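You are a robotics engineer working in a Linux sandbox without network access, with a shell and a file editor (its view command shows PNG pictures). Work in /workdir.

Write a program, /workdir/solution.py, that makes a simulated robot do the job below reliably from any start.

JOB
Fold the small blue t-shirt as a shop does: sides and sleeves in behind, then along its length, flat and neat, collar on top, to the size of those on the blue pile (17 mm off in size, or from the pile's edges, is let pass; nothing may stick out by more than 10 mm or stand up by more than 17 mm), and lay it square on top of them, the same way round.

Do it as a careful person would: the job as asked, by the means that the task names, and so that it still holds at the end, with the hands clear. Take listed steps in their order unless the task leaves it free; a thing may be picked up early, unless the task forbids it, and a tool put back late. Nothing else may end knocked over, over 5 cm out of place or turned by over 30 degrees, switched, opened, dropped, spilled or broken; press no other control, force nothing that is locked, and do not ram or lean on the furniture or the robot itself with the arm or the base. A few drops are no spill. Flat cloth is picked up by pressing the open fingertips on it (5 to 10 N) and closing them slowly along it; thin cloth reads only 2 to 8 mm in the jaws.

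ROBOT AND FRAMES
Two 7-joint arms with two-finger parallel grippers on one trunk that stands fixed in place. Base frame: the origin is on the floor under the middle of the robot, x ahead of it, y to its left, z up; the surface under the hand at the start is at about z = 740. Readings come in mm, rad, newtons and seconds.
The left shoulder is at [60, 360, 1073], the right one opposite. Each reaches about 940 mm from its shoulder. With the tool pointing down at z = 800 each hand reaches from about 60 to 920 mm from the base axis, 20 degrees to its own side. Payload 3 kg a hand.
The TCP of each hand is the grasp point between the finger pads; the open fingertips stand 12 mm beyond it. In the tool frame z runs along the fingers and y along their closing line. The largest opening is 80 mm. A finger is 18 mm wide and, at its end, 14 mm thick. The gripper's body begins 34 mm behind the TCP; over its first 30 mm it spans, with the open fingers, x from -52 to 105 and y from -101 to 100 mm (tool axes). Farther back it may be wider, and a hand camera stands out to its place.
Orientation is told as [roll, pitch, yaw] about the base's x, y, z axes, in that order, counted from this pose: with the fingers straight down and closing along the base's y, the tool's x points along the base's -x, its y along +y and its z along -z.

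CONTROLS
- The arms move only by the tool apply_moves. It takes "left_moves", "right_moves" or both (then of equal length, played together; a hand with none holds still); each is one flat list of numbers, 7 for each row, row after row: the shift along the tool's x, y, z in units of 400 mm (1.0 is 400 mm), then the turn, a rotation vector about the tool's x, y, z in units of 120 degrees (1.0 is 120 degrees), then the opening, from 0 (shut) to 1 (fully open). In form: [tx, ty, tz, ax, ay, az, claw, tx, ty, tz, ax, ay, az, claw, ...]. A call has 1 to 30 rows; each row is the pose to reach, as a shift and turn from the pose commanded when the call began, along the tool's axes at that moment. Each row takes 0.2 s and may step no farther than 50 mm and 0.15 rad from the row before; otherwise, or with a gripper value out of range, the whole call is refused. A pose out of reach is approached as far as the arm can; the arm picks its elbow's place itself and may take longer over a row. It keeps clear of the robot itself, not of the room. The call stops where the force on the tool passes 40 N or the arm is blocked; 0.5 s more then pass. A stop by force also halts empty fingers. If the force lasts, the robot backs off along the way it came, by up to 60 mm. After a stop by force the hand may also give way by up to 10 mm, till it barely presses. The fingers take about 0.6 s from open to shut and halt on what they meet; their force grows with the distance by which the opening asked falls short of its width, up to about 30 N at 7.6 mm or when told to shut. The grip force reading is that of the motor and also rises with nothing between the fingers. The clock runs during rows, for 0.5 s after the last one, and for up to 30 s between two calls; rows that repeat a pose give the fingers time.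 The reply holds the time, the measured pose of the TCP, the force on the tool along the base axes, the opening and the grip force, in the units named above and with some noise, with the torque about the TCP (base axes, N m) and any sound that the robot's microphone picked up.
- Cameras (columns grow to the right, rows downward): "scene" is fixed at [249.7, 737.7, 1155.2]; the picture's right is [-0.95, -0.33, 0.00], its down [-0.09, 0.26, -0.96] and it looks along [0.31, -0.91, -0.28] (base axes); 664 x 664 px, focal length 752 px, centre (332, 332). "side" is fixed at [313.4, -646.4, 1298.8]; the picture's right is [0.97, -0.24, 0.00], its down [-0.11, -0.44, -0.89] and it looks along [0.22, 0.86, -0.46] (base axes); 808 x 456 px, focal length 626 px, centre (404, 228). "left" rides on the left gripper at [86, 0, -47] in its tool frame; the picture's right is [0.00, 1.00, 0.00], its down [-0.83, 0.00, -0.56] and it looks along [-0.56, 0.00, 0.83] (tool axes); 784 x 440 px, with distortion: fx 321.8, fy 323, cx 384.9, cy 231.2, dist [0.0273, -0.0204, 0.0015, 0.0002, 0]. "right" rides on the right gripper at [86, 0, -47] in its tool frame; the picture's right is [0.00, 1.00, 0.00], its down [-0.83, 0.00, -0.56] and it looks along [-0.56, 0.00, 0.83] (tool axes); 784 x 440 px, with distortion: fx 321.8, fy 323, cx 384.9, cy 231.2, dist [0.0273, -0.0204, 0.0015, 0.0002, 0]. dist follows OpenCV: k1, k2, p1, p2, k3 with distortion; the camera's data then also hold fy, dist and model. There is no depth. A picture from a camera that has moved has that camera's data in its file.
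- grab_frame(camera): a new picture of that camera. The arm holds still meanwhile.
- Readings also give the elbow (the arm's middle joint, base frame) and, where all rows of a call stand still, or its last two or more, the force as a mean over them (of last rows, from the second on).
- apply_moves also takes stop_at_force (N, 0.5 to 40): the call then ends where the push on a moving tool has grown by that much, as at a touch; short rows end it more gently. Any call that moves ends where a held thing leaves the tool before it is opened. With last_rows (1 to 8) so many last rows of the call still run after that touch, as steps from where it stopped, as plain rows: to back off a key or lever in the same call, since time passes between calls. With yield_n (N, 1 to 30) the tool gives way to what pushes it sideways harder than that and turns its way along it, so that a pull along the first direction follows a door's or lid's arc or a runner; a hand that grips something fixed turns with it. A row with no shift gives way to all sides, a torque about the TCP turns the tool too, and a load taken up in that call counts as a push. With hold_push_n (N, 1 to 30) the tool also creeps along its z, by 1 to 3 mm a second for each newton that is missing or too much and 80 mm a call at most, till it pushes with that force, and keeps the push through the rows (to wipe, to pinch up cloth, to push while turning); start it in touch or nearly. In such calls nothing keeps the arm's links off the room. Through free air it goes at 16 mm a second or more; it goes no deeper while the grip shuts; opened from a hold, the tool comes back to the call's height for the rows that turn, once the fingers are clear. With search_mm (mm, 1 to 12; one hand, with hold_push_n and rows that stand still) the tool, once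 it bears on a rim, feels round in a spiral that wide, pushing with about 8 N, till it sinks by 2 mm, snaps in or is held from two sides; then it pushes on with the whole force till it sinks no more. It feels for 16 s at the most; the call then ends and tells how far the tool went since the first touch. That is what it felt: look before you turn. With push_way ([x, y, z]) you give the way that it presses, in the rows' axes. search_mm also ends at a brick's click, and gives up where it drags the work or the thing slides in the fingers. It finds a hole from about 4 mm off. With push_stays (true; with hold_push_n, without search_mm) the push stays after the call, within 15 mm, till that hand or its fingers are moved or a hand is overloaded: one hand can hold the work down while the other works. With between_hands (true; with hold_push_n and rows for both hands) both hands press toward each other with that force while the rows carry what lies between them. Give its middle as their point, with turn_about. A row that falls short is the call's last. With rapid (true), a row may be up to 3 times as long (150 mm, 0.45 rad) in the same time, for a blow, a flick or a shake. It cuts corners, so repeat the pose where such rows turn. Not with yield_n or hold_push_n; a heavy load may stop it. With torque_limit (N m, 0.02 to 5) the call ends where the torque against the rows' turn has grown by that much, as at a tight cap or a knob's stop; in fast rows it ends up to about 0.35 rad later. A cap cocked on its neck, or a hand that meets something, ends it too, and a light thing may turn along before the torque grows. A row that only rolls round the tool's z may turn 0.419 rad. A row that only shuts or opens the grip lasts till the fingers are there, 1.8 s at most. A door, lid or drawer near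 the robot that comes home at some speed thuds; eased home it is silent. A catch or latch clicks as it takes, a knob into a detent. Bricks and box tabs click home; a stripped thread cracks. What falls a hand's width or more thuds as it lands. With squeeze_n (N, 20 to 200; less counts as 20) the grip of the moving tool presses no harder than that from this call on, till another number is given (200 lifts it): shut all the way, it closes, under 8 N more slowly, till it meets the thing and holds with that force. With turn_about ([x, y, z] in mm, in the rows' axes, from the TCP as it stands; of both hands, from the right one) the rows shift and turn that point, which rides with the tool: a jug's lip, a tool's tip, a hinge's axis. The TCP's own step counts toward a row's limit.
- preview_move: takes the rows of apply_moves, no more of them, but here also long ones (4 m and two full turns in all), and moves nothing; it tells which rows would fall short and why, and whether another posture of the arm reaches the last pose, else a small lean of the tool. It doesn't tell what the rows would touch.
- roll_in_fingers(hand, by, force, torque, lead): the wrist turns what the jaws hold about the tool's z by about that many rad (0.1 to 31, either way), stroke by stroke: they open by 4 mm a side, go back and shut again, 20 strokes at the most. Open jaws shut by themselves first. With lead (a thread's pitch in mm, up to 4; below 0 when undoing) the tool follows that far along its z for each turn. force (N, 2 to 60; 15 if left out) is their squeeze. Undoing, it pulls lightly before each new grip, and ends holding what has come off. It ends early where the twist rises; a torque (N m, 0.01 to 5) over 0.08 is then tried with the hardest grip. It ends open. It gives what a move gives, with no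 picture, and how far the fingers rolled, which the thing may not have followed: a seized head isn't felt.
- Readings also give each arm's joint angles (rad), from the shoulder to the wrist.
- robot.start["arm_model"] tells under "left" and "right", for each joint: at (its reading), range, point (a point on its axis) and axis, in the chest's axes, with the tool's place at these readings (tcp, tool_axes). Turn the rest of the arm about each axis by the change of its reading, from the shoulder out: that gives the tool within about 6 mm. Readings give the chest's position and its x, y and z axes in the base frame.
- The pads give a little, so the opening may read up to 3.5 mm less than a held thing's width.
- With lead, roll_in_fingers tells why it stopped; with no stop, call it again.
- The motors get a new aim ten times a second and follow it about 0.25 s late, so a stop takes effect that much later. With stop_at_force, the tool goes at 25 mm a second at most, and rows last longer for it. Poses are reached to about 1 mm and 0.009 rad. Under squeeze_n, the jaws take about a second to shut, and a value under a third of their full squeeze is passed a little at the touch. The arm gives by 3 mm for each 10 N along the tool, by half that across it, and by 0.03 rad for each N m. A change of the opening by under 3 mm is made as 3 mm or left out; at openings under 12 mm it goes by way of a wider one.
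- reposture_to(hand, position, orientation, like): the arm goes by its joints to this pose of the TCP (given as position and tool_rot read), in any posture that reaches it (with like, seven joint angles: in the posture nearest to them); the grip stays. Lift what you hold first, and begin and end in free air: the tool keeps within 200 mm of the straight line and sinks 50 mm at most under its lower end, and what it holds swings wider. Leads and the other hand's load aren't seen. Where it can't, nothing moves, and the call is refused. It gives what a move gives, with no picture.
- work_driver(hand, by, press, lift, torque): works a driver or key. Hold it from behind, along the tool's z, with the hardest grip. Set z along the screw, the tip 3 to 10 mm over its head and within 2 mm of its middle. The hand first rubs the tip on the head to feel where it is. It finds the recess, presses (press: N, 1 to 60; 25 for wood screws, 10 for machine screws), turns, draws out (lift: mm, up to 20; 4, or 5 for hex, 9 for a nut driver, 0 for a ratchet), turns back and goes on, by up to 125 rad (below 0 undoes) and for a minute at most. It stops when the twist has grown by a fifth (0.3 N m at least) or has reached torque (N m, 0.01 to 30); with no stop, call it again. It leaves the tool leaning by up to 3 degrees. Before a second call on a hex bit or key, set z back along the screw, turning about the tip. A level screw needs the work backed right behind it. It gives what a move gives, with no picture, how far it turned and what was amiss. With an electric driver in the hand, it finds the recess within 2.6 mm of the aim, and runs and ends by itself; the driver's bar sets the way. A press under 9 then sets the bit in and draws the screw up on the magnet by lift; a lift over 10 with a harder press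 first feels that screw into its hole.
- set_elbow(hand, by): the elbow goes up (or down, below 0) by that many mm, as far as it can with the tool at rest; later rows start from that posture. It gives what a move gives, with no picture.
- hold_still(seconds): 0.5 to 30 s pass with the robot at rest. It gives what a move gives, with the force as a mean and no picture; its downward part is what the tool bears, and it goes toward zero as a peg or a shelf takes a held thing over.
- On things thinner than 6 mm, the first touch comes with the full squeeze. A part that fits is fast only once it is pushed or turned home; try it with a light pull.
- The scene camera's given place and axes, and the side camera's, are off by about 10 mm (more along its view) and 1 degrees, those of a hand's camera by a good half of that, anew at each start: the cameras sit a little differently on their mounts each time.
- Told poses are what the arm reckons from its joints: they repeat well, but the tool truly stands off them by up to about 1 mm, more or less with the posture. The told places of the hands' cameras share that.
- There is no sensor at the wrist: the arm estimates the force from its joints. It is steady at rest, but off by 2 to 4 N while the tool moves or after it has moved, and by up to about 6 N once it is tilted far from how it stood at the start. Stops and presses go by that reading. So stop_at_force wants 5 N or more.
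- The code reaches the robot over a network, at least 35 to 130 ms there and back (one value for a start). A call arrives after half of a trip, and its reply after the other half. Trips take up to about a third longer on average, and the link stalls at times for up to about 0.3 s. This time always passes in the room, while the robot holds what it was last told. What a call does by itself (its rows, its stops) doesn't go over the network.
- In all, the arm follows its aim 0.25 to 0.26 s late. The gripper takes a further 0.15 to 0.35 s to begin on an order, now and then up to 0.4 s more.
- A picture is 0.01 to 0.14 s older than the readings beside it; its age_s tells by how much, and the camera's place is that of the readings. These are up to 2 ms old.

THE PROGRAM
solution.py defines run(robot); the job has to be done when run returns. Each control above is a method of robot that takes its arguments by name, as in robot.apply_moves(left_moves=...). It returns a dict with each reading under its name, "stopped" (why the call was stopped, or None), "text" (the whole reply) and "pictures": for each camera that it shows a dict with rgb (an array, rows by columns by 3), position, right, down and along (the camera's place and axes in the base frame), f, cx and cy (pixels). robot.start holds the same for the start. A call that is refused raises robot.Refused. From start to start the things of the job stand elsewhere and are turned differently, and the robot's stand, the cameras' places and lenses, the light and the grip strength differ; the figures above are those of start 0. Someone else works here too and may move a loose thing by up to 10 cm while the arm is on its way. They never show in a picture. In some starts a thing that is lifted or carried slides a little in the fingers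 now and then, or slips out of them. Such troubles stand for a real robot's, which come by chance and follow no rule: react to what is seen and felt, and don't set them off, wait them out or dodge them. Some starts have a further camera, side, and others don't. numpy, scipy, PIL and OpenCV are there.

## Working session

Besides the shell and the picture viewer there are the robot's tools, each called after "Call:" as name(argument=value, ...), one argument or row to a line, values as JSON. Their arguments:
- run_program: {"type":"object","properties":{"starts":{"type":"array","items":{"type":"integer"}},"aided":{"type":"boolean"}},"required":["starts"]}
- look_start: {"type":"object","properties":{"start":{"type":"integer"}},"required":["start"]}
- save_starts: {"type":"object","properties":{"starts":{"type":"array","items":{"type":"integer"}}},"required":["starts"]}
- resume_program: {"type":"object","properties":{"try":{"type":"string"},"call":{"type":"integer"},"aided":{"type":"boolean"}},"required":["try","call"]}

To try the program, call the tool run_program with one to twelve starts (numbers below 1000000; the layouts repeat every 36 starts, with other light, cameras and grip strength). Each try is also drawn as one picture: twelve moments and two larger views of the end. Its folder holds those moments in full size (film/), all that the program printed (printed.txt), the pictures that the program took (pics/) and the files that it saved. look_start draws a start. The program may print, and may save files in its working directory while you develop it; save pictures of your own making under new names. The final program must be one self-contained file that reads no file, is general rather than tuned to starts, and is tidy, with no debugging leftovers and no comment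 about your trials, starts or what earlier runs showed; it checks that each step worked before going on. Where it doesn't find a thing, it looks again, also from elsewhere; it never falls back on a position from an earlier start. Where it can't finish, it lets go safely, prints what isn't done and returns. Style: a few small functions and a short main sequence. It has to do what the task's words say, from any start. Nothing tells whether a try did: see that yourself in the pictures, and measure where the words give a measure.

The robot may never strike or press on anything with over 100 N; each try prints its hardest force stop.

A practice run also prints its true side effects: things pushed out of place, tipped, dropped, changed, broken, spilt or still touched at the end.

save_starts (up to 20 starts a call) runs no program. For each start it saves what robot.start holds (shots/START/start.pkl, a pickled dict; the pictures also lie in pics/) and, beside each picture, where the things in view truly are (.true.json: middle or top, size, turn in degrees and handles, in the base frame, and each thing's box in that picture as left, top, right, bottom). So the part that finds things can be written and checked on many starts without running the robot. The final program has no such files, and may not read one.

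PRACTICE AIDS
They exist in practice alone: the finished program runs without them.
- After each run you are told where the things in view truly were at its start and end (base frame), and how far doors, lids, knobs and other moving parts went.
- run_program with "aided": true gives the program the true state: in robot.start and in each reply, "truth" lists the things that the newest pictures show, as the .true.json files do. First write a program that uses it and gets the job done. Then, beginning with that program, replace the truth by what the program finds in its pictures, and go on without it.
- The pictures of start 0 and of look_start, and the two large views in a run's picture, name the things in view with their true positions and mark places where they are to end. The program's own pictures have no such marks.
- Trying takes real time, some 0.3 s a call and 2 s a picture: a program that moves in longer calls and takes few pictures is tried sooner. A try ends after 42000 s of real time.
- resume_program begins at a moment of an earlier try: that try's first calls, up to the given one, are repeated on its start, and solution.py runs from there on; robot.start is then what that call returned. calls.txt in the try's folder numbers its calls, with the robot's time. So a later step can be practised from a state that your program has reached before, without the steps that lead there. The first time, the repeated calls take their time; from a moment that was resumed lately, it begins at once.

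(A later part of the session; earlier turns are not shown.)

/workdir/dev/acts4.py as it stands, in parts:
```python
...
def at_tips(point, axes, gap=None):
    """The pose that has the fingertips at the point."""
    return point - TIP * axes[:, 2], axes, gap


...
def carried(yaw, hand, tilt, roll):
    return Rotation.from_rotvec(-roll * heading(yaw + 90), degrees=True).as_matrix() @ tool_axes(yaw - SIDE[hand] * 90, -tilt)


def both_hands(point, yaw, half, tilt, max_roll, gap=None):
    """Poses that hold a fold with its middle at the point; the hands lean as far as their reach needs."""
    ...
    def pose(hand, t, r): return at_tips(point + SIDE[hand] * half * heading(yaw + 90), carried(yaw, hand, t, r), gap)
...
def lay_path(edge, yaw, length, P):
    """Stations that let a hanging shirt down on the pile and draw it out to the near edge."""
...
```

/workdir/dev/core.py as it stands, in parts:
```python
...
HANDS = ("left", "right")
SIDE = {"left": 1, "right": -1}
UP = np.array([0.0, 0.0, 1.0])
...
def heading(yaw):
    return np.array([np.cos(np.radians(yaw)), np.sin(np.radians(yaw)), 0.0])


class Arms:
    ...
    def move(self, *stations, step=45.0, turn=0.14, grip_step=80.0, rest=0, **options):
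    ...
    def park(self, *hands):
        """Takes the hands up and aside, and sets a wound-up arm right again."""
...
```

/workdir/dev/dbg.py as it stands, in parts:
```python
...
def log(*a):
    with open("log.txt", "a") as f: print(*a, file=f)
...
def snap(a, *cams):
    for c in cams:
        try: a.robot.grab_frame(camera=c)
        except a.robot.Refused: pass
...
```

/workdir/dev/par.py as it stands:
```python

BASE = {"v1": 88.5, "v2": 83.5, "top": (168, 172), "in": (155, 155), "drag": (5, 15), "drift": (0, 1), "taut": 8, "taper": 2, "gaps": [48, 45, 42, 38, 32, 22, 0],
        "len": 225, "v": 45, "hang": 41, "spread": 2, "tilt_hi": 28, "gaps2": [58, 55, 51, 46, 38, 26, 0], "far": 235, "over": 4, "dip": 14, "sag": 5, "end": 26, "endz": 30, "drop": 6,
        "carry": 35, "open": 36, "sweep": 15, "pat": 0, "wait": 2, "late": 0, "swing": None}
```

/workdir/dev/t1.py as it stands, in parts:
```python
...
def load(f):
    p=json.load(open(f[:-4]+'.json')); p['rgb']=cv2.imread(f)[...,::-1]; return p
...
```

```bash
cd /workdir/dev; cat > fk.py <<'EOF'
import pickle, numpy as np
from scipy.spatial.transform import Rotation as R
S = pickle.load(open('/workdir/shots/0/start.pkl','rb')); M = S['arm_model']; CH = np.array([0,0,1073.])
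def fk(hand, q):
    m = M[hand]; Rm, t = np.eye(3), np.zeros(3); pts, axs = [], []
    for P, A, at, a in zip(m['point'], m['axis'], m['at'], q):
        p, ax = Rm @ np.array(P) + t, Rm @ np.array(A); pts.append(p + CH); axs.append(ax)
        r = R.from_rotvec(ax * (a - at)).as_matrix(); Rm, t = r @ Rm, r @ (t - p) + p
    return np.array(pts), np.array(axs), Rm @ np.array(m['tcp']) + t + CH, Rm @ np.array(m['tool_axes']).T
if __name__ == "__main__":
    np.set_printoptions(precision=2, suppress=True, linewidth=200)
    for h, q in (("left",[0.02,0.54,0.52,2.42,0.38,0.01,-1.23]),("right",[0.4,0.61,0.23,2.09,0.55,0.4,-1.77])):
        p, a, t, r = fk(h, q); print(h, "\n", p[3:].round(), "\n", a[3:], t.round(), r)
EOF
python3 fk.py; cd ..; cat runs/019_start46/log.txt | cut -c1-400; ls runs/019_start46; grep -l -i "leant\|leans" runs/*/* 2>/dev/null | head -20
```

```text
left 
 [[ 283.  315. 1307.]
 [ 395.  155.  966.]
 [ 395.  155.  966.]
 [ 491.  116.  875.]] 
 [[ 0.44  0.86 -0.26]
 [-0.1   0.33  0.94]
 [ 0.08  0.94 -0.32]
 [-0.09  0.33  0.94]] [500.  83. 781.] [[-0.26  0.96  0.09]
 [ 0.9   0.27 -0.33]
 [-0.34 -0.   -0.94]]
right 
 [[ 280. -246. 1286.]
 [ 459.  -78.  980.]
 [ 459.  -78.  980.]
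 [ 536.  -35.  873.]] 
 [[-0.55  0.82  0.13]
 [ 0.3   0.34 -0.89]
 [-0.06  0.94  0.34]
 [-0.1   0.33 -0.94]] [527.  -1. 779.] [[ 0.26 -0.96 -0.1 ]
 [-0.9  -0.28  0.33]
 [-0.35  0.   -0.94]]
layout {'v': 41, 'hang': 39}
calib right 7 [3.13, -2.15, 8.55, -0.5, 0.66, 0.15, 591.0, 34.81, 743.47, 60.15] 0.24 0.69
PILE z 777.3 [ 407. -341.  773.] 176.8 x 218.1 yaw 3.1 r 61.4
calib left 8 [-3.79, 1.75, 10.11, -0.54, -0.2, 0.48, 588.15, 36.15, 745.62, 60.5] 0.42 0.96
CLOTH flat o=[591.  35. 743.] yaw=17.4 r=62.5 whole=True u=[-285 161] v=[-256 256] L [166. 166. 166. 165. 216. 252. 147.] R [-163. -163. -163. -163. -219. -251. -144.]
far left 0 666.0
pinched  t=71 rt=285 | l [679. 153. 754.] f=[1. 0. 7.] w=4.8 | r [313.  39. 755.] f=[ 0. -0.  7.] w=4.8 
CLOTH one o=[579.  65. 743.] yaw=16.6 r=58.9 whole=False u=[-270 156] v=[-249 87] L [82. 85. 85. 85. 84. 86. 87.] R [-153. -155. -155. -156. -215. -244. -144.]
OWN one hem,sleeve (-283, 15) (-289, -153) (57, -243) (61, -58) box (-285, 80) (-289, -153) (57, -243) (131, 84) top 763.0 mid z 745.0
far left 0 688.0
pinched  t=94 rt=576 | l [704.  40. 755.] f=[1. 1. 5.] w=4.0 | r [357. -61. 755.] f=[-2. -1.  8.] w=3.8 
CLOTH two o=[580.  62. 747.] yaw=16.0 r=61.9 whole=True u=[-292 156] v=[-90 87] L [80. 82. 81. 83. 83. 84. 85.] R [-87. -87. -86. -89. -90. -90. -86.]
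OWN two hem,sleeve (-278, 5) (-282, -22) (54, 50) (60, -69) box (-280, 79) (-281, -89) (134, -85) (134, 85) top 762.0 mid z 747.0
SHORT 14 ['stops so far: 1', 'stopped in row 3 (left hand): the arm was blocked (arm near the other arm); the commanded pose is now the measured one'] [0.02, 0.54, 0.52, 2.42, 0.38, 0.01, -1.23] [0.4, 0.61, 0.23, 2.09, 0.55, 0.4, -1.77]
pinched  t=121 rt=792 | l [504.  83. 760.] f=[0. 1. 0.] w=36.2 | r [531.  -5. 759.] f=[-1. -0.  3.] w=34.0 stopped in row 4 (left hand): the arm was blocked (forearm on the other arm); the commanded pose is now the measured one
far 235
over     t=126 rt=808 | l [ 530. -290. 1020.] f=[-0.  0. -0.] w=0.0 | r [ 536. -378. 1018.] f=[-0.  0.  0.] w=0.0 
laid     t=131 rt=811 | l [ 321. -298.  823.] f=[ 1.  2. -0.] w=0.0 | r [ 328. -392.  823.] f=[ 0. -1. -0.] w=0.0 
open     t=132 rt=812 | l [ 311. -298.  817.] f=[ 2. -0.  0.] w=36.0 | r [ 318. -393.  817.] f=[-1. -2.  1.] w=36.0 
ONPILE laid own -70,335 -68,308 231,454 265,339 box -90,407 -50,242 341,339 302,505 neck 331,423 top -20.0 mid -35.0 pile 0,0 0
patted None t=164 rt=833 | l [ 596.  471. 1029.] f=[-0.  1. -0.] w=80.0 | r [ 349. -274.  909.] f=[-1. -0. -1.] w=0.0 
ONPILE patted own -70,335 -68,308 231,454 265,339 box -90,407 -50,242 341,339 302,505 neck 331,423 top -20.0 mid -35.0 pile 0,0 0
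calls.txt
film
film.png
h2.pkl
log.txt
pics
printed.txt
solution.py
runs/013_start0/solution.py
runs/014_start0/solution.py
runs/014_start1/solution.py
runs/014_start10/solution.py
runs/014_start14/solution.py
runs/014_start3/solution.py
runs/014_start9/solution.py
runs/015_start3/solution.py
runs/016_start0/solution.py
runs/016_start1/solution.py
runs/016_start10/solution.py
runs/016_start11/solution.py
runs/016_start12/solution.py
runs/016_start15/solution.py
runs/016_start2/solution.py
runs/016_start3/solution.py
runs/016_start4/solution.py
runs/016_start5/solution.py
runs/016_start7/solution.py
runs/016_start9/solution.py
```

```bash
cd /workdir; sed -n 60,75p runs/019_start17/calls.txt | cut -c1-300; cat runs/019_start17/printed.txt | cut -c1-300; ls runs/019_start17/film; cat runs/019_start17/log.txt | cut -c1-250
```

```text
60 103.3 s apply_moves
61 105.9 s apply_moves
62 107.2 s apply_moves
63 109.1 s apply_moves
64 110.5 s apply_moves
65 113.5 s apply_moves
66 116.9 s apply_moves
67 117.0 s grab_frame
68 121.4 s apply_moves
69 122.6 s apply_moves
70 124.6 s apply_moves
71 132.6 s apply_moves
72 135.2 s apply_moves
73 138.6 s apply_moves
74 138.7 s grab_frame
75 142.9 s apply_moves
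00_0s.png
01_10s.png
02_27s.png
03_40s.png
04_53s.png
05_76s.png
06_89s.png
07_109s.png
08_125s.png
09_139s.png
10_169s.png
11_189s.png
layout {'v': 45, 'hang': 45}
calib right 7 [3.51, -4.49, 16.97, -0.23, 0.24, -0.27, 589.42, 58.63, 743.88, 59.91] 0.28 0.61
PILE z 778.3 [ 423. -377.  774.] 176.6 x 217.3 yaw 22.9 r 61.0
calib left 8 [-5.01, 2.21, -9.58, -0.3, 0.06, 0.2, 587.73, 60.1, 744.64, 59.99] 0.22 0.47
CLOTH flat o=[588.  61. 744.] yaw=12.7 r=62.3 whole=True u=[-285 161] v=[-257 257] L [166. 166. 165. 165. 216. 252. 149.] R [-163. -163. -164. -164. -219. -251. -147.]
far left 0 655.0
pinched  t=76 rt=339 | l [685. 172. 754.] f=[-1. -1.  8.] w=4.5 | r [310.  87. 755.] f=[ 1. -2.  6.] w=4.8 
CLOTH one o=[573.  94. 744.] yaw=12.8 r=61.0 whole=False u=[-280 158] v=[-255 89] L [74. 77. 80. 82. 83. 87. 87.] R [-157. -159. -160. -161. -218. -249. -147.]
OWN one hem,sleeve (-273, 6) (-285, -159) (61, -251) (56, -59) box (-278, 70) (-285, -159) (61, -251) (137, 82) top 763.0 mid z 745.0
far left 0 671.0
pinched  t=101 rt=589 | l [701.  60. 754.] f=[ 1. -1.  6.] w=4.2 | r [331. -20. 755.] f=[ 1. -2.  5.] w=3.6 
CLOTH two o=[578.  89. 748.] yaw=12.4 r=61.1 whole=True u=[-288 156] v=[-90 87] L [82. 82. 82. 83. 84. 85. 86.] R [-89. -89. -89. -89. -88. -88. -87.]
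OWN two hem,sleeve (-274, 11) (-281, -38) (57, 61) (56, -65) box (-278, 80) (-280, -89) (139, -89) (137, 86) top 762.0 mid z 747.0
pinched  t=133 rt=945 | l [501. 120. 759.] f=[ 2. -2.  8.] w=8.4 | r [526.  27. 759.] f=[1. 1. 8.] w=7.3 
far 235
SHORT 6 ['the left forearm leant on something, up to 26 N', 'hardest press of base, trunk or arm so far: 31 N'] [-0.52, -0.27, 0.92, 2.45, 0.94, 0.78, -1.61] [0.47, 0.15, 0.14, 2.09, 0.61, 0.82, -1.59]
over     t=139 rt=1083 | l [ 520. -281. 1023.] f=[ 2. -2. -0.] w=8.1 | r [ 560. -374. 1021.] f=[ 3.  0. -2.] w=7.3 
laid     t=143 rt=1192 | l [ 328. -363.  824.] f=[ 2. -2.  2.] w=8.1 | r [ 367. -458.  824.] f=[2. 2. 2.] w=7.3 
open     t=150 rt=1340 | l [ 316. -366.  817.] f=[ 0. -1. -0.] w=36.4 | r [ 357. -461.  818.] f=[ 3. -1.  1.] w=36.4 
ONPILE laid own 81,16 95,-54 29,53 19,-22 box -104,83 -98,-89 97,-92 98,87 neck 104,-2 top 36.0 mid 13.0 pile 1,0 -1
patted None t=181 rt=1756 | l [ 597.  470. 1032.] f=[ 2.  1. -0.] w=80.1 | r [ 347. -334.  911.] f=[ 1.  0. -1.] w=0.0 
ONPILE patted own 82,16 96,-58 27,53 18,-23 box -107,82 -106,-89 89,-100 97,86 neck 103,-3 top 31.0 mid 11.0 pile 1,0 -1
```

```bash
cd /workdir/dev; cat > e20.py <<'EOF'

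def jj(a, tag):
    s = a.state
    log(tag, "t=%.1f" % s["t"], *["| %s %s e=%s" % (h[0], np.round(s[h + "_joint angles"], 2).tolist(), np.array(s[h + "_elbow"])) for h in HANDS],
        [l for l in s["text"].split("\n") if not l.startswith(("left_", "right_", "t:", "chest"))])

def run(robot):
    a = Arms(robot); P = {**BASE, "hang": 45}
    mid, yaw = np.array([513., 42., 790.]), 16.
    for by in (0, -40, -90):
        a.park("left", "right"); jj(a, "park %d" % by)
        def grips(z, v, gap=58): return {h: at_tips(mid + SIDE[h] * v * heading(yaw + 90) + z * UP, carried(yaw, h, 20, 0), gap) for h in HANDS}
        a.move(grips(100, 110)); jj(a, "wide")
        if by:
            for h in HANDS:
                a.state = robot.set_elbow(hand=h, by=by); jj(a, "elbow")
        a.move(grips(50, 45), grips(0, 45)); jj(a, "down"); snap(a, "scene", "side")
        a.move({h: (None, None, None) for h in HANDS}, rest=15); jj(a, "still")
        a.move({h: (None, None, 0) for h in HANDS}, rest=5, grip_step=10); jj(a, "shut")
        a.move(both_hands(mid + 60 * UP, yaw, 45, 20, 0), step=30); jj(a, "lift1")
        a.move(both_hands(np.r_[mid[:2], 1011], yaw, 45, 28, 0), step=30); jj(a, "lift2")
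        pyaw = 3; edge = np.array([407., -341, 782]) - 110 * heading(pyaw)
        path, far = lay_path(edge, pyaw, 225, P)
        a.move(path[0], step=35); jj(a, "over")
        a.move(*path[1:-2], step=20, turn=0.1); jj(a, "lay")
        a.move(both_hands(edge + 100 * heading(pyaw) + 200 * UP, pyaw, 47, 20, 0))
EOF
./mk.sh core.py dbg.py acts4.py par.py e20.py; cat mk.sh
```

```text
#!/bin/bash
cd /workdir/dev; cat "$@" > ../solution.py; cd ..; python3 -B -c "import solution"
```

Call:
run_program(
  starts=[10],
  aided=true,
)

```text
start 10: the program ran to its end; ended at 100 s after 42 calls; force stops 0; side effects: none; picture: runs/020_start10/film.png
truly, at the start (base frame, mm): small blue t-shirt middle [538.0, 20.0, 742.0], its own corners (two of the hem, then the upper outer ends) [[267.0, 111.0, 742.0], [366.0, -208.0, 742.0], [722.0, -187.0, 743.0], [573.0, 295.0, 743.0]], the middle of its top edge [732.0, 80.0, 742.0], 100% lying open; price card middle [682.0, -420.0, 769.0], turned -90.0 degrees; folded blue t-shirt middle [407.0, -341.0, 771.0], turned -87.0 degrees; folded blue t-shirt middle [418.0, -335.0, 750.0], turned -90.0 degrees; card holder middle [684.0, -420.0, 760.0], turned -90.0 degrees
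truly, at the end (base frame, mm): small blue t-shirt middle [538.0, 20.0, 742.0], its own corners (two of the hem, then the upper outer ends) [[267.0, 111.0, 742.0], [366.0, -208.0, 742.0], [722.0, -187.0, 743.0], [573.0, 295.0, 743.0]], the middle of its top edge [732.0, 80.0, 742.0], 100% lying open; folded blue t-shirt middle [407.0, -341.0, 771.0], turned -87.0 degrees; folded blue t-shirt middle [418.0, -335.0, 750.0], turned -90.0 degrees; price card middle [682.0, -420.0, 769.0], turned -90.0 degrees
```

```bash
cd /workdir; cut -c1-330 runs/020_start10/log.txt; ls runs/020_start10/pics
```

```text
park 0 t=1.9 | l [-0.09, 0.05, -0.12, 2.11, 0.01, 0.98, -0.21] e=[ 157.  378. 1384.] | r [-0.09, 0.05, -0.11, 2.12, 0.01, 0.98, -0.21] e=[ 156. -378. 1384.] ["left joints allow a turn about the tool's z of: [3.316, -2.269]", "right joints allow a turn about the tool's z of: [2.269, -3.316]"]
wide t=6.0 | l [0.3, 0.03, 0.16, 2.6, 0.74, 0.37, -1.5] e=[ 143.  320. 1386.] | r [0.18, 0.3, 0.31, 2.2, 0.43, 0.64, -1.72] e=[ 221. -305. 1352.] ["left joints allow a turn about the tool's z of: [2.094, -3.491]", "right joints allow a turn about the tool's z of: [4.014, -2.793]"]
down t=7.8 | l [0.03, 0.46, 0.52, 2.44, 0.51, 0.05, -1.32] e=[ 264.  313. 1323.] | r [0.28, 0.57, 0.34, 2.12, 0.41, 0.41, -1.67] e=[ 279. -270. 1297.] ["left joints allow a turn about the tool's z of: [3.665, 0.0]", "right joints allow a turn about the tool's z of: [0.0, -2.967]"]
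still t=11.7 | l [0.03, 0.46, 0.52, 2.44, 0.51, 0.05, -1.32] e=[ 264.  313. 1324.] | r [0.28, 0.57, 0.34, 2.13, 0.41, 0.41, -1.67] e=[ 279. -269. 1298.] ["left joints allow a turn about the tool's z of: [3.665, 0.0]", "right joints allow a turn about the tool's z of: [0.0, -2.967]"]
shut t=14.9 | l [0.03, 0.46, 0.52, 2.44, 0.51, 0.05, -1.32] e=[ 264.  313. 1324.] | r [0.28, 0.57, 0.34, 2.13, 0.41, 0.41, -1.67] e=[ 279. -269. 1298.] ["left joints allow a turn about the tool's z of: [3.665, 0.0]", "right joints allow a turn about the tool's z of: [0.0, -2.967]"]
lift1 t=16.0 | l [0.0, 0.27, 0.55, 2.48, 0.52, 0.2, -1.27] e=[ 212.  316. 1359.] | r [0.27, 0.43, 0.34, 2.15, 0.4, 0.52, -1.61] e=[ 247. -280. 1329.] ["left joints allow a turn about the tool's z of: [3.665, -0.524]", "right joints allow a turn about the tool's z of: [1.571, -2.967]"]
lift2 t=17.8 | l [-0.11, -0.17, 0.61, 2.46, 0.81, 0.62, -1.41] e=[  79.  315. 1396.] | r [0.14, 0.13, 0.41, 2.11, 0.57, 0.86, -1.67] e=[ 169. -311. 1377.] ["left joints allow a turn about the tool's z of: [2.269, -3.665]", "right joints allow a turn about the tool's z of: [3.665, -1.92]"]
over t=20.6 | l [0.52, 0.71, 0.52, 1.4, -0.06, 0.7, -0.63] e=[ 266.  196. 1266.] | r [-0.22, -0.08, 0.01, 2.31, 0.54, 1.12, -2.12] e=[ 115. -372. 1395.] ["left joints allow a turn about the tool's z of: [3.316, -2.967]", "right joints allow a turn about the tool's z of: [4.189, -1.396]"]
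lay t=23.3 | l [0.69, 0.71, 0.4, 1.64, -0.15, 0.54, -0.43] e=[ 242.  167. 1263.] | r [-0.2, -0.16, 0.03, 2.74, 0.54, 0.72, -2.24] e=[  92. -364. 1398.] ["left joints allow a turn about the tool's z of: [3.665, -2.967]", "right joints allow a turn about the tool's z of: [4.363, -1.396]"]
park -40 t=30.1 | l [-0.12, 0.06, -0.08, 2.11, 0.0, 0.97, -0.2] e=[ 158.  378. 1384.] | r [-0.44, 0.05, 0.23, 2.12, -0.01, 0.97, -0.19] e=[ 155. -383. 1385.] ["left joints allow a turn about the tool's z of: [3.316, -2.269]", "right joints allow a turn about the tool's z of: [2.269, -3.316]"]
wide t=34.3 | l [0.27, 0.03, 0.2, 2.59, 0.75, 0.37, -1.51] e=[ 143.  320. 1386.] | r [-0.16, 0.35, 0.65, 2.21, 0.24, 0.6, -1.59] e=[ 235. -337. 1348.] ["left joints allow a turn about the tool's z of: [2.094, -3.491]", "right joints allow a turn about the tool's z of: [3.84, -2.793]"]
elbow t=37.2 | l [1.94, 0.48, -1.48, 2.52, 1.28, 0.75, -1.83] e=[  82.  190. 1351.] | r [-0.16, 0.35, 0.65, 2.21, 0.24, 0.6, -1.59] e=[ 236. -338. 1347.] []
elbow t=38.7 | l [1.94, 0.47, -1.48, 2.52, 1.28, 0.74, -1.83] e=[  82.  190. 1351.] | r [-0.61, 0.6, 1.09, 2.21, -0.32, 0.61, -1.21] e=[ 274. -420. 1313.] []
down t=40.1 | l [1.59, 0.74, -1.0, 2.32, 1.62, 0.75, -1.93] e=[ 125.  114. 1277.] | r [-0.25, 0.79, 0.8, 2.12, -0.46, 0.43, -1.06] e=[ 331. -369. 1255.] ["left joints allow a turn about the tool's z of: [1.745, -3.84]", "right joints allow a turn about the tool's z of: [0.873, -2.967]"]
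still t=44.0 | l [1.59, 0.74, -1.0, 2.32, 1.61, 0.75, -1.93] e=[ 125.  114. 1277.] | r [-0.25, 0.79, 0.8, 2.12, -0.46, 0.43, -1.06] e=[ 331. -369. 1255.] ["left joints allow a turn about the tool's z of: [1.745, -3.84]", "right joints allow a turn about the tool's z of: [0.873, -2.967]"]
shut t=47.9 | l [1.59, 0.74, -1.0, 2.32, 1.61, 0.75, -1.94] e=[ 125.  114. 1278.] | r [-0.25, 0.79, 0.8, 2.12, -0.46, 0.43, -1.06] e=[ 331. -369. 1255.] ["left joints allow a turn about the tool's z of: [1.745, -3.84]", "right joints allow a turn about the tool's z of: [0.873, -2.967]"]
lift1 t=49.2 | l [1.72, 0.6, -1.16, 2.37, 1.42, 0.74, -1.8] e=[ 104.  146. 1316.] | r [-0.36, 0.68, 0.94, 2.16, -0.39, 0.5, -1.08] e=[ 304. -382. 1289.] ["left joints allow a turn about the tool's z of: [1.92, -3.84]", "right joints allow a turn about the tool's z of: [0.873, -2.967]"]
lift2 t=51.2 | l [2.31, 0.48, -1.89, 2.41, 1.16, 0.91, -1.61] e=[  34.  215. 1365.] | r [-0.77, 0.58, 1.42, 2.13, -0.15, 0.77, -1.17] e=[ 248. -429. 1331.] ["left joints allow a turn about the tool's z of: [2.094, -3.665]", "right joints allow a turn about the tool's z of: [3.665, -2.967]"]
over t=54.0 | l [1.54, 0.93, -1.02, 1.31, 1.24, 1.08, -1.16] e=[ 138.   83. 1228.] | r [-1.82, 0.75, 1.72, 2.32, -0.3, 1.03, -1.49] e=[  88. -580. 1313.] ["left joints allow a turn about the tool's z of: [2.443, -3.142]", "right joints allow a turn about the tool's z of: [4.014, -2.618]"]
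lay t=56.5 | l [1.78, 0.97, -0.97, 1.56, 1.23, 0.9, -1.13] e=[  69.   65. 1213.] | r [-2.07, 0.66, 1.71, 2.74, -0.52, 0.7, -1.48] e=[  43. -563. 1329.] ["left joints allow a turn about the tool's z of: [2.618, -3.142]", "right joints allow a turn about the tool's z of: [4.189, -2.618]"]
REPOSTURE left [1.19, 0.6, -1.55, 2.065, 0.658, 1.157, -0.661]
REPOSTURE right [-2.246, -0.126, 2.023, 2.108, 0.129, 0.988, -0.293]
park -90 t=72.2 | l [-0.06, 0.06, -0.14, 2.11, 0.0, 0.98, -0.2] e=[ 158.  377. 1384.] | r [-0.27, 0.05, 0.07, 2.12, -0.0, 0.97, -0.2] e=[ 156. -381. 1384.] []
wide t=76.2 | l [0.33, 0.03, 0.14, 2.59, 0.76, 0.36, -1.52] e=[ 143.  320. 1386.] | r [0.03, 0.31, 0.46, 2.21, 0.37, 0.62, -1.68] e=[ 225. -318. 1352.] ["left joints allow a turn about the tool's z of: [2.094, -3.491]", "right joints allow a turn about the tool's z of: [3.84, -2.793]"]
elbow t=79.4 | l [1.96, 0.7, -1.53, 2.51, 1.42, 0.95, -1.87] e=[  57.  139. 1313.] | r [0.03, 0.31, 0.46, 2.21, 0.37, 0.62, -1.68] e=[ 225. -318. 1352.] []
elbow t=81.4 | l [1.96, 0.7, -1.53, 2.51, 1.41, 0.94, -1.87] e=[  58.  139. 1314.] | r [-0.76, 0.85, 1.26, 2.18, -0.71, 0.73, -0.95] e=[ 298. -479. 1263.] []
down t=82.8 | l [1.7, 0.88, -1.12, 2.32, 1.7, 0.89, -1.92] e=[  99.   87. 1247.] | r [-0.44, 0.98, 0.98, 2.08, -0.86, 0.56, -0.81] e=[ 349. -420. 1212.] ["left joints allow a turn about the tool's z of: [1.745, -3.84]", "right joints allow a turn about the tool's z of: [2.269, -2.967]"]
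still t=86.7 | l [1.7, 0.88, -1.12, 2.32, 1.7, 0.89, -1.92] e=[  99.   87. 1248.] | r [-0.44, 0.98, 0.98, 2.08, -0.86, 0.56, -0.81] e=[ 349. -420. 1212.] ["left joints allow a turn about the tool's z of: [1.745, -3.84]", "right joints allow a turn about the tool's z of: [2.269, -2.967]"]
shut t=89.8 | l [1.7, 0.88, -1.12, 2.32, 1.7, 0.89, -1.92] e=[  99.   87. 1248.] | r [-0.44, 0.98, 0.98, 2.08, -0.86, 0.56, -0.81] e=[ 349. -420. 1212.] ["left joints allow a turn about the tool's z of: [1.745, -3.84]", "right joints allow a turn about the tool's z of: [2.269, -2.967]"]
lift1 t=91.0 | l [1.82, 0.78, -1.28, 2.36, 1.53, 0.9, -1.81] e=[  78.  110. 1282.] | r [-0.54, 0.91, 1.13, 2.12, -0.79, 0.65, -0.82] e=[ 331. -434. 1240.] ["left joints allow a turn about the tool's z of: [1.745, -3.84]", "right joints allow a turn about the tool's z of: [2.269, -2.967]"]
lift2 t=92.8 | l [2.22, 0.66, -1.84, 2.4, 1.29, 1.06, -1.67] e=[  17.  171. 1336.] | r [-0.82, 0.86, 1.52, 2.12, -0.55, 0.84, -0.92] e=[ 285. -482. 1276.] ["left joints allow a turn about the tool's z of: [2.094, -3.665]", "right joints allow a turn about the tool's z of: [3.665, -2.967]"]
over t=95.8 | l [1.6, 1.01, -1.16, 1.31, 1.37, 1.15, -1.18] e=[ 127.   73. 1214.] | r [-1.75, 1.05, 1.73, 2.29, -0.6, 1.16, -1.25] e=[  91. -638. 1241.] ["left joints allow a turn about the tool's z of: [2.443, -3.142]", "right joints allow a turn about the tool's z of: [4.014, -2.618]"]
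lay t=98.5 | l [1.84, 1.06, -1.1, 1.55, 1.36, 1.01, -1.16] e=[  53.   57. 1194.] | r [-2.01, 0.98, 1.62, 2.7, -0.88, 0.91, -1.21] e=[  23. -631. 1251.] ["left joints allow a turn about the tool's z of: [2.443, -3.142]", "right joints allow a turn about the tool's z of: [4.189, -2.618]"]
000_left.json
000_left.png
000_right.json
000_right.png
000_scene.json
000_scene.png
000_side.json
000_side.png
005_scene.json
005_scene.png
006_side.json
006_side.png
023_scene.json
023_scene.png
024_side.json
024_side.png
044_scene.json
044_scene.png
045_side.json
045_side.png
```

```bash
cd /workdir; python3 -c "
import cv2,numpy as np
r=[]
for a,b in (('005_scene','006_side'),('023_scene','024_side')):
    A=cv2.imread(f'runs/020_start10/pics/{a}.png');B=cv2.imread(f'runs/020_start10/pics/{b}.png')
    A=cv2.resize(A,(int(A.shape[1]*456/A.shape[0]),456));B=cv2.resize(B,(int(B.shape[1]*456/B.shape[0]),456))
    r.append(np.hstack([A,B]))
cv2.imwrite('m.png',np.vstack(r))"
```

```text
(no output)
```

View /workdir/m.png

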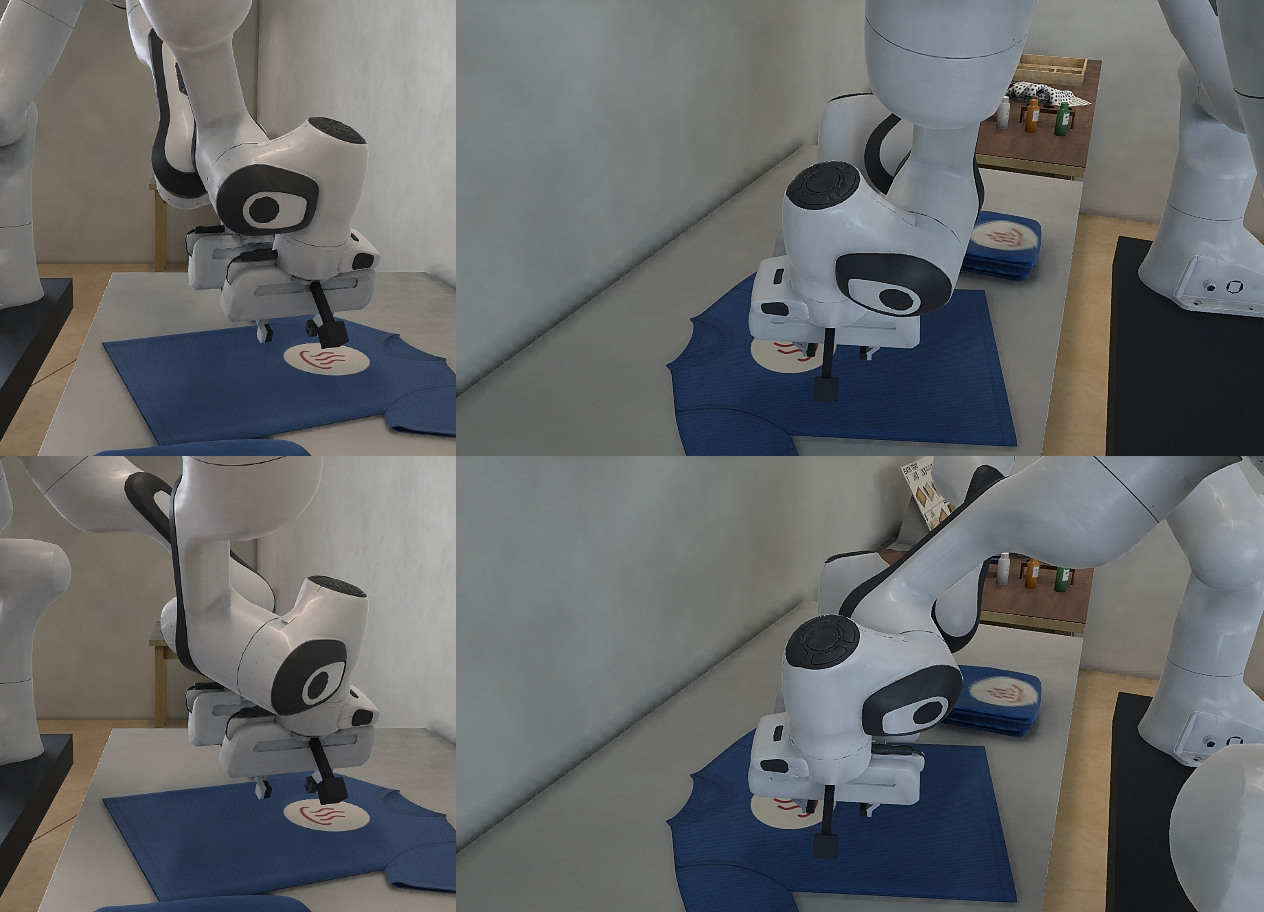

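```bash
cd /workdir/dev; cat > clear.py <<'EOF'
import numpy as np, sys
exec(open('core.py').read()); exec(open('acts4.py').read()); exec(open('par.py').read())
from fk import fk, M
np.set_printoptions(precision=2, suppress=True, linewidth=200)
def spheres(hand, q):
    p, a, t, r = fk(hand, q)
    w = p[5]; f = a[4] * np.sign(a[4] @ (p[3] - w)); y = -SIDE[hand] * a[5]
    z7 = a[6] * np.sign(a[6] @ (p[6] - t))
    S = [(w + 82 * y, 48), (w + 78 * y + 70 * f, 36), (w + 65 * y + 140 * f, 36), (w + 20 * y + 220 * f, 62), (w + 300 * f, 62), (p[3], 85), (w, 58),
         (p[6] + 107 * z7, 50), (p[6] + 150 * z7, 45), (p[6] + 50 * z7, 48)]
    return S
def clearance(ql, qr):
    A, B = spheres("left", ql), spheres("right", qr)
    return min((np.linalg.norm(a - b) - ra - rb, i, j) for i, (a, ra) in enumerate(A) for j, (b, rb) in enumerate(B))
def ik(hand, pose, q0, fix=None):
    q = np.array(q0, float)
    for _ in range(60):
        p, a, t, r = fk(hand, q)
        e = np.r_[pose[0] - t, 300 * Rotation.from_matrix(pose[1] @ r.T).as_rotvec()]
        if np.linalg.norm(e) < 0.3: break
        J = np.array([np.r_[np.cross(ax, t - pt), 300 * ax] for pt, ax in zip(p, a)]).T
        if fix is not None: J[:, fix] = 0
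        d = J.T @ np.linalg.solve(J @ J.T + 25 * np.eye(6), e)
        q += d * min(1, 0.2 / abs(d).max())
    return q
if __name__ == "__main__":
    print("contact", clearance([0.02,0.54,0.52,2.42,0.38,0.01,-1.23], [0.4,0.61,0.23,2.09,0.55,0.4,-1.77]))
    print("down", clearance([0.03, 0.46, 0.52, 2.44, 0.51, 0.05, -1.32], [0.28, 0.57, 0.34, 2.12, 0.41, 0.41, -1.67]))
    print("lift1", clearance([0.0, 0.27, 0.55, 2.48, 0.52, 0.2, -1.27], [0.27, 0.43, 0.34, 2.15, 0.4, 0.52, -1.61]))
    print("lift2", clearance([-0.11, -0.17, 0.61, 2.46, 0.81, 0.62, -1.41], [0.14, 0.13, 0.41, 2.11, 0.57, 0.86, -1.67]))
    print("over", clearance([0.52, 0.71, 0.52, 1.4, -0.06, 0.7, -0.63], [-0.22, -0.08, 0.01, 2.31, 0.54, 1.12, -2.12]))
    print("lay", clearance([0.69, 0.71, 0.4, 1.64, -0.15, 0.54, -0.43], [-0.2, -0.16, 0.03, 2.74, 0.54, 0.72, -2.24]))
    print("down2", clearance([1.59, 0.74, -1.0, 2.32, 1.62, 0.75, -1.93], [-0.25, 0.79, 0.8, 2.12, -0.46, 0.43, -1.06]))
    print("down3", clearance([1.7, 0.88, -1.12, 2.32, 1.7, 0.89, -1.92], [-0.44, 0.98, 0.98, 2.08, -0.86, 0.56, -0.81]))
    for mid, yaw in (((513, 42, 748), 16.), ((513, 110, 748), 17.), ((500, 143, 748), 5.), ((570, -80, 748), 0.), ((470, -20, 748), 5.)):
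        mid = np.array(mid, float); print(mid, yaw)
        G = {h: at_tips(mid + SIDE[h] * 45 * heading(yaw + 90), carried(yaw, h, 20, 0)) for h in HANDS}
        Q = {}
        for h, q in (("left", [0.03, 0.46, 0.52, 2.44, 0.51, 0.05, -1.32]), ("right", [0.28, 0.57, 0.34, 2.12, 0.41, 0.41, -1.67])):
            Q[h] = []
            for j3 in (0.0, 0.3, 0.5, 0.7, 0.9, 1.1):
                q = np.array(q); 
                for x in np.linspace(q[2], j3, 6): q[2] = x; q = ik(h, G[h], q, 2)
                Q[h].append(q.copy())
            if mid[1] == 42: print(np.array(Q[h]))
        print(np.array([[clearance(a, b)[0] for b in Q["right"]] for a in Q["left"]]).round())
EOF
python3 clear.py
```

```text
contact (np.float64(8.361773750382412), 0, 0)
down (np.float64(7.495161267088378), 0, 0)
lift1 (np.float64(18.692733588405616), 0, 0)
lift2 (np.float64(65.66026865263325), 0, 0)
over (np.float64(100.79471913090487), 9, 0)
lay (np.float64(39.10389890668759), 7, 0)
down2 (np.float64(36.633692675684756), 0, 0)
down3 (np.float64(58.66569257713516), 0, 7)
[513.  42. 748.] 16.0
[[ 0.63  0.54  0.    2.28  1.35  0.22 -1.97]
 [ 0.32  0.55  0.3   2.31  1.12  0.08 -1.84]
 [ 0.07  0.6   0.5   2.39  0.6  -0.03 -1.44]
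 [-0.11  0.65  0.7   2.43  0.68 -0.13 -1.56]
 [-0.21  0.94  0.9   1.96  2.07 -0.46 -3.1 ]
 [-0.35  1.12  1.1   2.01  1.75 -0.64 -2.9 ]]
[[ 0.64  0.64  0.    2.05  0.82  0.45 -1.96]
 [ 0.32  0.67  0.3   2.09  0.46  0.35 -1.73]
 [ 0.08  0.73  0.5   2.11  0.06  0.31 -1.45]
 [-0.17  0.86  0.7   2.09 -0.48  0.35 -1.06]
 [-0.38  1.05  0.9   2.04 -0.93  0.5  -0.78]
 [-0.55  1.31  1.1   2.   -1.27  0.74 -0.63]]
[[-62. -42. -10.  35.  52.  52.]
 [-53. -40. -11.  34.  63.  63.]
 [ -9.  -7.  12.  53.  86. 103.]
 [ -2.  -2.  15.  55.  88. 105.]
 [-34.  -8.  25.  52.  52.  52.]
 [-42. -18.  15.  55.  55.  55.]]
[513. 110. 748.] 17.0
[[-45. -15.  17.  41.  41.  41.]
 [-49. -20.  12.  46.  46.  46.]
 [-49. -24.   8.  45.  58.  58.]
 [-38. -19.  10.  48.  75.  77.]
 [ -9.  20.  51.  52.  52.  52.]
 [-24.   5.  36.  54.  54.  54.]]
[500. 143. 748.] 5.0
[[ -9.  27.  37.  37.  37.  37.]
 [-19.  18.  41.  41.  41.  41.]
 [-28.  10.  51.  51.  51.  51.]
 [ 76. 100. 105. 105. 105. 105.]
 [ 86. 105. 105. 105. 105. 105.]
 [ 86. 105. 105. 105. 105. 105.]]
[570. -80. 748.] 0.0
[[-30. -28.  -5.  52.  83.  83.]
 [  6.   4.  21.  73. 105. 105.]
 [ 46.  45.  61. 105. 105. 105.]
 [ 50.  68. 100. 105. 105. 105.]
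 [ 50.  68. 100. 105. 105. 105.]
 [ 50.  68. 100. 105. 105. 105.]]
[470. -20. 748.] 5.0
[[-63. -62. -37.  52.  52.  52.]
 [-45. -50. -35.  66.  66.  66.]
 [ 11.   4.   7. 105. 105. 105.]
 [ 10.   2.   2. 101. 113. 113.]
 [-40. -23.   9.  53.  53.  53.]
 [-51. -36.  -6.  52.  52.  52.]]
```

```bash
cd /workdir/dev; cat sil.py; python3 sil.py 019 h2
```

```text
import sys, glob, pickle, cv2, numpy as np, os, re
from scipy import ndimage
from hm import project, heading
def ortho(f, k=2, z=794, res=1.0, ur=150, vr=125):
    spot, yaw, shots = pickle.load(open(f, "rb")); s = shots[k]
    U, V = np.meshgrid(np.arange(ur, -ur, -res), np.arange(vr, -vr, -res), indexing="ij")
    base = spot * [1, 1, 0] + U[..., None] * heading(yaw) + V[..., None] * heading(yaw + 90) + [0, 0, z]
    im = cv2.remap(s["rgb"], *project(s, base), cv2.INTER_CUBIC)
    r, g, b = cv2.split(cv2.GaussianBlur(im.astype(np.float32), (0, 0), 0.8))
    m = ndimage.binary_fill_holes(ndimage.binary_opening((b - r) / (b + r + 20) > 0.16, iterations=1))
    l = ndimage.label(m)[0]; m = l == l[int(ur / res), int(vr / res)]
    return im, m, U, V
if __name__ == "__main__":
    ds = sorted([d for r in sys.argv[1].split(",") for d in glob.glob("/workdir/runs/" + r + "*")], key=lambda d: (d.split("_start")[0], int(d.split("start")[-1])))
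    tiles = []
    for d in ds:
        for n in sys.argv[2].split(","):
            f = d + "/" + n + ".pkl"
            if not os.path.exists(f): continue
            im, m, U, V = ortho(f, 1); L = [V[m & (abs(U - u) < 3)].max() for u in range(-95, 86, 45)]
            im, m, U, V = ortho(f, 3); R = [-V[m & (abs(U - u) < 3)].min() for u in range(-95, 86, 45)]
            im, m, U, V = ortho(f, 0); near = [U[m & (abs(V - v) < 3)].min() for v in (70, 0, -70)]
            im, m, U, V = ortho(f, 4, 786); far = [U[m & (abs(V - v) < 15)].max() for v in (50, -50)]
            T = open(d + "/log.txt").read(); top = re.findall(r"top (\d+)\.0 mid \d", T); own = re.findall(r"ONPILE \w+ own (.*?) box", T)[-1:]
            two = re.findall(r"CLOTH two.* L \[(.*?)\] R \[(.*?)\]", T); strip = [np.mean([abs(float(x)) for x in t.split()]) for t in two[0]] if two else []
            fmt = lambda a: " ".join("%.0f" % x for x in a)
            print(os.path.basename(d).replace("_start", "/"), n, "strip", fmt(strip), "L", fmt(L), "R", fmt(R), "near", fmt(near), "far", fmt(far), "top", "/".join(top), *own, open(d + "/log.txt").readline().split("{")[-1].split("}")[0].replace("'", "").replace(": ", "="))
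            im = ortho(f, 2, 798)[0]; im = np.clip(im[:, :, ::-1] * 210. / np.percentile(im, 90), 0, 255).astype(np.uint8)
            cv2.rectangle(im, (125 - 90, 150 - 110), (125 + 90, 150 + 110), (0, 255, 255), 1); cv2.putText(im, os.path.basename(d).replace("_start", "/"), (2, 12), 0, 0.45, (0, 0, 255), 1); tiles.append(im)
    per = min(6, len(tiles))
    while len(tiles) % per: tiles.append(np.zeros_like(tiles[0]))
    cv2.imwrite("/workdir/dev/m.png", np.vstack([np.hstack(tiles[i:i + per]) for i in range(0, len(tiles), per)]))
019/0 h2 strip 82 85 L 91 91 92 96 93 R 83 84 87 89 94 near -107 -112 -111 far 121 121 top 39/31 87,27 63,-23 35,53 28,-24 v=45, hang=45
019/3 h2 strip 88 88 L 90 86 88 90 85 R 93 98 103 107 102 near -111 -116 -115 far 115 111 top 38/33 84,23 94,-64 32,27 23,5 v=45, hang=45
019/8 h2 strip 88 91 L 90 90 92 93 92 R 87 90 91 92 91 near -108 -115 -109 far 114 118 top 38/31 78,7 88,-48 30,47 27,-3 v=45, hang=45
019/17 h2 strip 83 88 L 86 86 87 91 88 R 92 91 95 97 100 near -111 -117 -111 far 117 117 top 36/31 82,16 96,-58 27,53 18,-23 v=45, hang=45
019/19 h2 strip 89 86 L 92 91 92 94 91 R 86 91 93 95 95 near -110 -117 -112 far 118 114 top 39/32 87,26 78,-19 29,47 37,-1 v=45, hang=45
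019/37 h2 strip 87 87 L 88 85 85 84 81 R 89 92 96 100 95 near -113 -118 -116 far 114 107 top 37/28 61,-4 87,-38 23,53 36,0 v=41, hang=39
019/42 h2 strip 85 88 L 89 88 88 89 84 R 87 93 94 97 97 near -111 -115 -108 far 119 119 top 36/29 79,17 94,-80 17,63 34,-22 v=41, hang=39
019/46 h2 strip 83 88 L 76 85 86 86 83 R 81 84 86 87 86 near -101 -107 -103 far 111 107 top  -70,335 -68,308 231,454 265,339 v=41, hang=39
019/54 h2 strip 87 89 L 91 92 94 95 92 R 87 89 93 98 98 near -104 -112 -106 far 126 125 top 39/31 81,25 71,-16 47,37 37,-8 v=41, hang=39
019/55 h2 strip 85 88 L 90 89 89 92 90 R 90 93 96 97 96 near -114 -118 -112 far 117 115 top 37/31 83,27 82,-18 29,49 35,16 v=41, hang=39
019/86 h2 strip 86 88 L 91 90 95 98 96 R 90 95 101 104 97 near -110 -121 -120 far 114 106 top 37/30 97,45 37,-20 34,35 38,-24 v=45, hang=45, swing=[(-120, 10), (-70, 10), (-20, 10), (0, -10), (0, -45)]
019/122 h2 strip 83 86 L 89 86 87 88 84 R 90 90 93 91 84 near -114 -117 -110 far 114 109 top 47/33 67,27 73,-16 27,50 12,-1 v=45, hang=45, swing=[(-130, 15), (-90, 15), (-10, 10), (0, -45)]
```

View /workdir/dev/m.png

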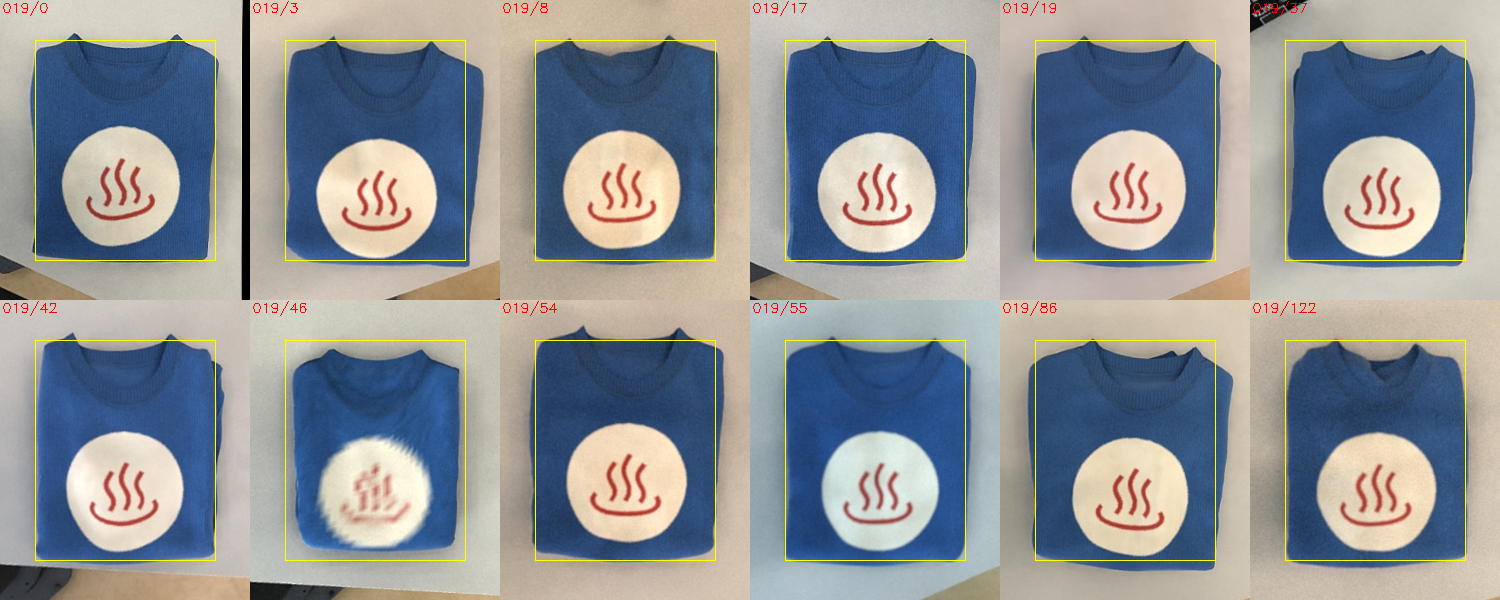

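```bash
cd /workdir; grep -h -E "SHORT|REPOSTURE" runs/01[6-9]*/log.txt | sed -E 's/\[-?[0-9]\.[0-9].*//' | cut -c1-170 | sed -E 's/SHORT [0-9]+/SHORT/' | sort | uniq -c | sort -rn | head -20; grep -E "SHORT" runs/01[6-9]*/log.txt | cut -c1-60 | head -30
python3 - <<'EOF'
import glob,cv2,numpy as np
rows={}
for d in sorted(glob.glob('runs/01[6-9]*')):
    n=int(d.split('start')[-1])
    if n in rows: continue
    out=[]
    for h in ('left','right'):
        fs=[f for f in sorted(glob.glob(d+f'/pics/*_{h}.png'))[1:6]]
        v=[]
        for f in fs:
            im=cv2.GaussianBlur(cv2.imread(f)[:300].astype(np.float32),(0,0),0.8); b,g,r=cv2.split(im); i=(b-r)/(b+r+20)
            s=i>0.2; t=(~s)&(g>np.percentile(g[~s],40))
            if s.mean()>0.05: v.append([np.median(i[t]),np.median(i[s]),np.median(g[t]),np.median(g[s])])
        if v: out.append(np.median(v,0))
    if out: rows[n]=out
A=np.array([x for v in rows.values() for x in v]); print(len(rows)); np.set_printoptions(precision=2,suppress=True)
print(np.percentile(A,[0,5,50,95,100],axis=0))
EOF
```

```text
      6 SHORT [] 
      3 REPOSTURE left 
      1 SHORT ['the left forearm leant on something, up to 26 N', 'hardest press of base, trunk or arm so far: 31 N'] 
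      1 SHORT ['stops so far: 1', 'stopped in row 3 (left hand): the arm was blocked (arm near the other arm); the commanded pose is now the measured one'] 
      1 SHORT ['stops so far: 1', 'stopped in row 1 (left hand): the arm was blocked (arm near the other arm); the commanded pose is now the measured one'] 
      1 SHORT ['left : row 5 (row 5: the arm would meet the other arm; short by 13.0 mm and 0.0 rad)'] 
runs/016_start0/log.txt:SHORT 13 ['left : row 5 (row 5: the 
runs/017_start299/log.txt:SHORT 266 ['stops so far: 1', 'sto
runs/017_start83/log.txt:SHORT 6 [] [0.38, 0.73, 0.03, 1.41,
runs/018_start36/log.txt:SHORT 6 [] [0.45, 0.92, 0.06, 1.07,
runs/018_start53/log.txt:SHORT 6 [] [0.44, 0.79, 0.05, 1.29,
runs/019_start0/log.txt:SHORT 6 [] [0.29, 0.4, -0.0, 1.97, -
runs/019_start17/log.txt:SHORT 6 ['the left forearm leant on
runs/019_start46/log.txt:SHORT 14 ['stops so far: 1', 'stopp
runs/019_start55/log.txt:SHORT 7 [] [0.46, -0.22, 0.38, 2.73
runs/019_start55/log.txt:SHORT 8 [] [0.26, 0.06, -0.46, 2.13
42
[[ -0.12   0.32  98.75  39.46]
 [ -0.09   0.35 125.29  51.14]
 [ -0.05   0.38 149.    62.34]
 [  0.01   0.43 175.42  76.13]
 [  0.05   0.46 195.34  83.22]]
```

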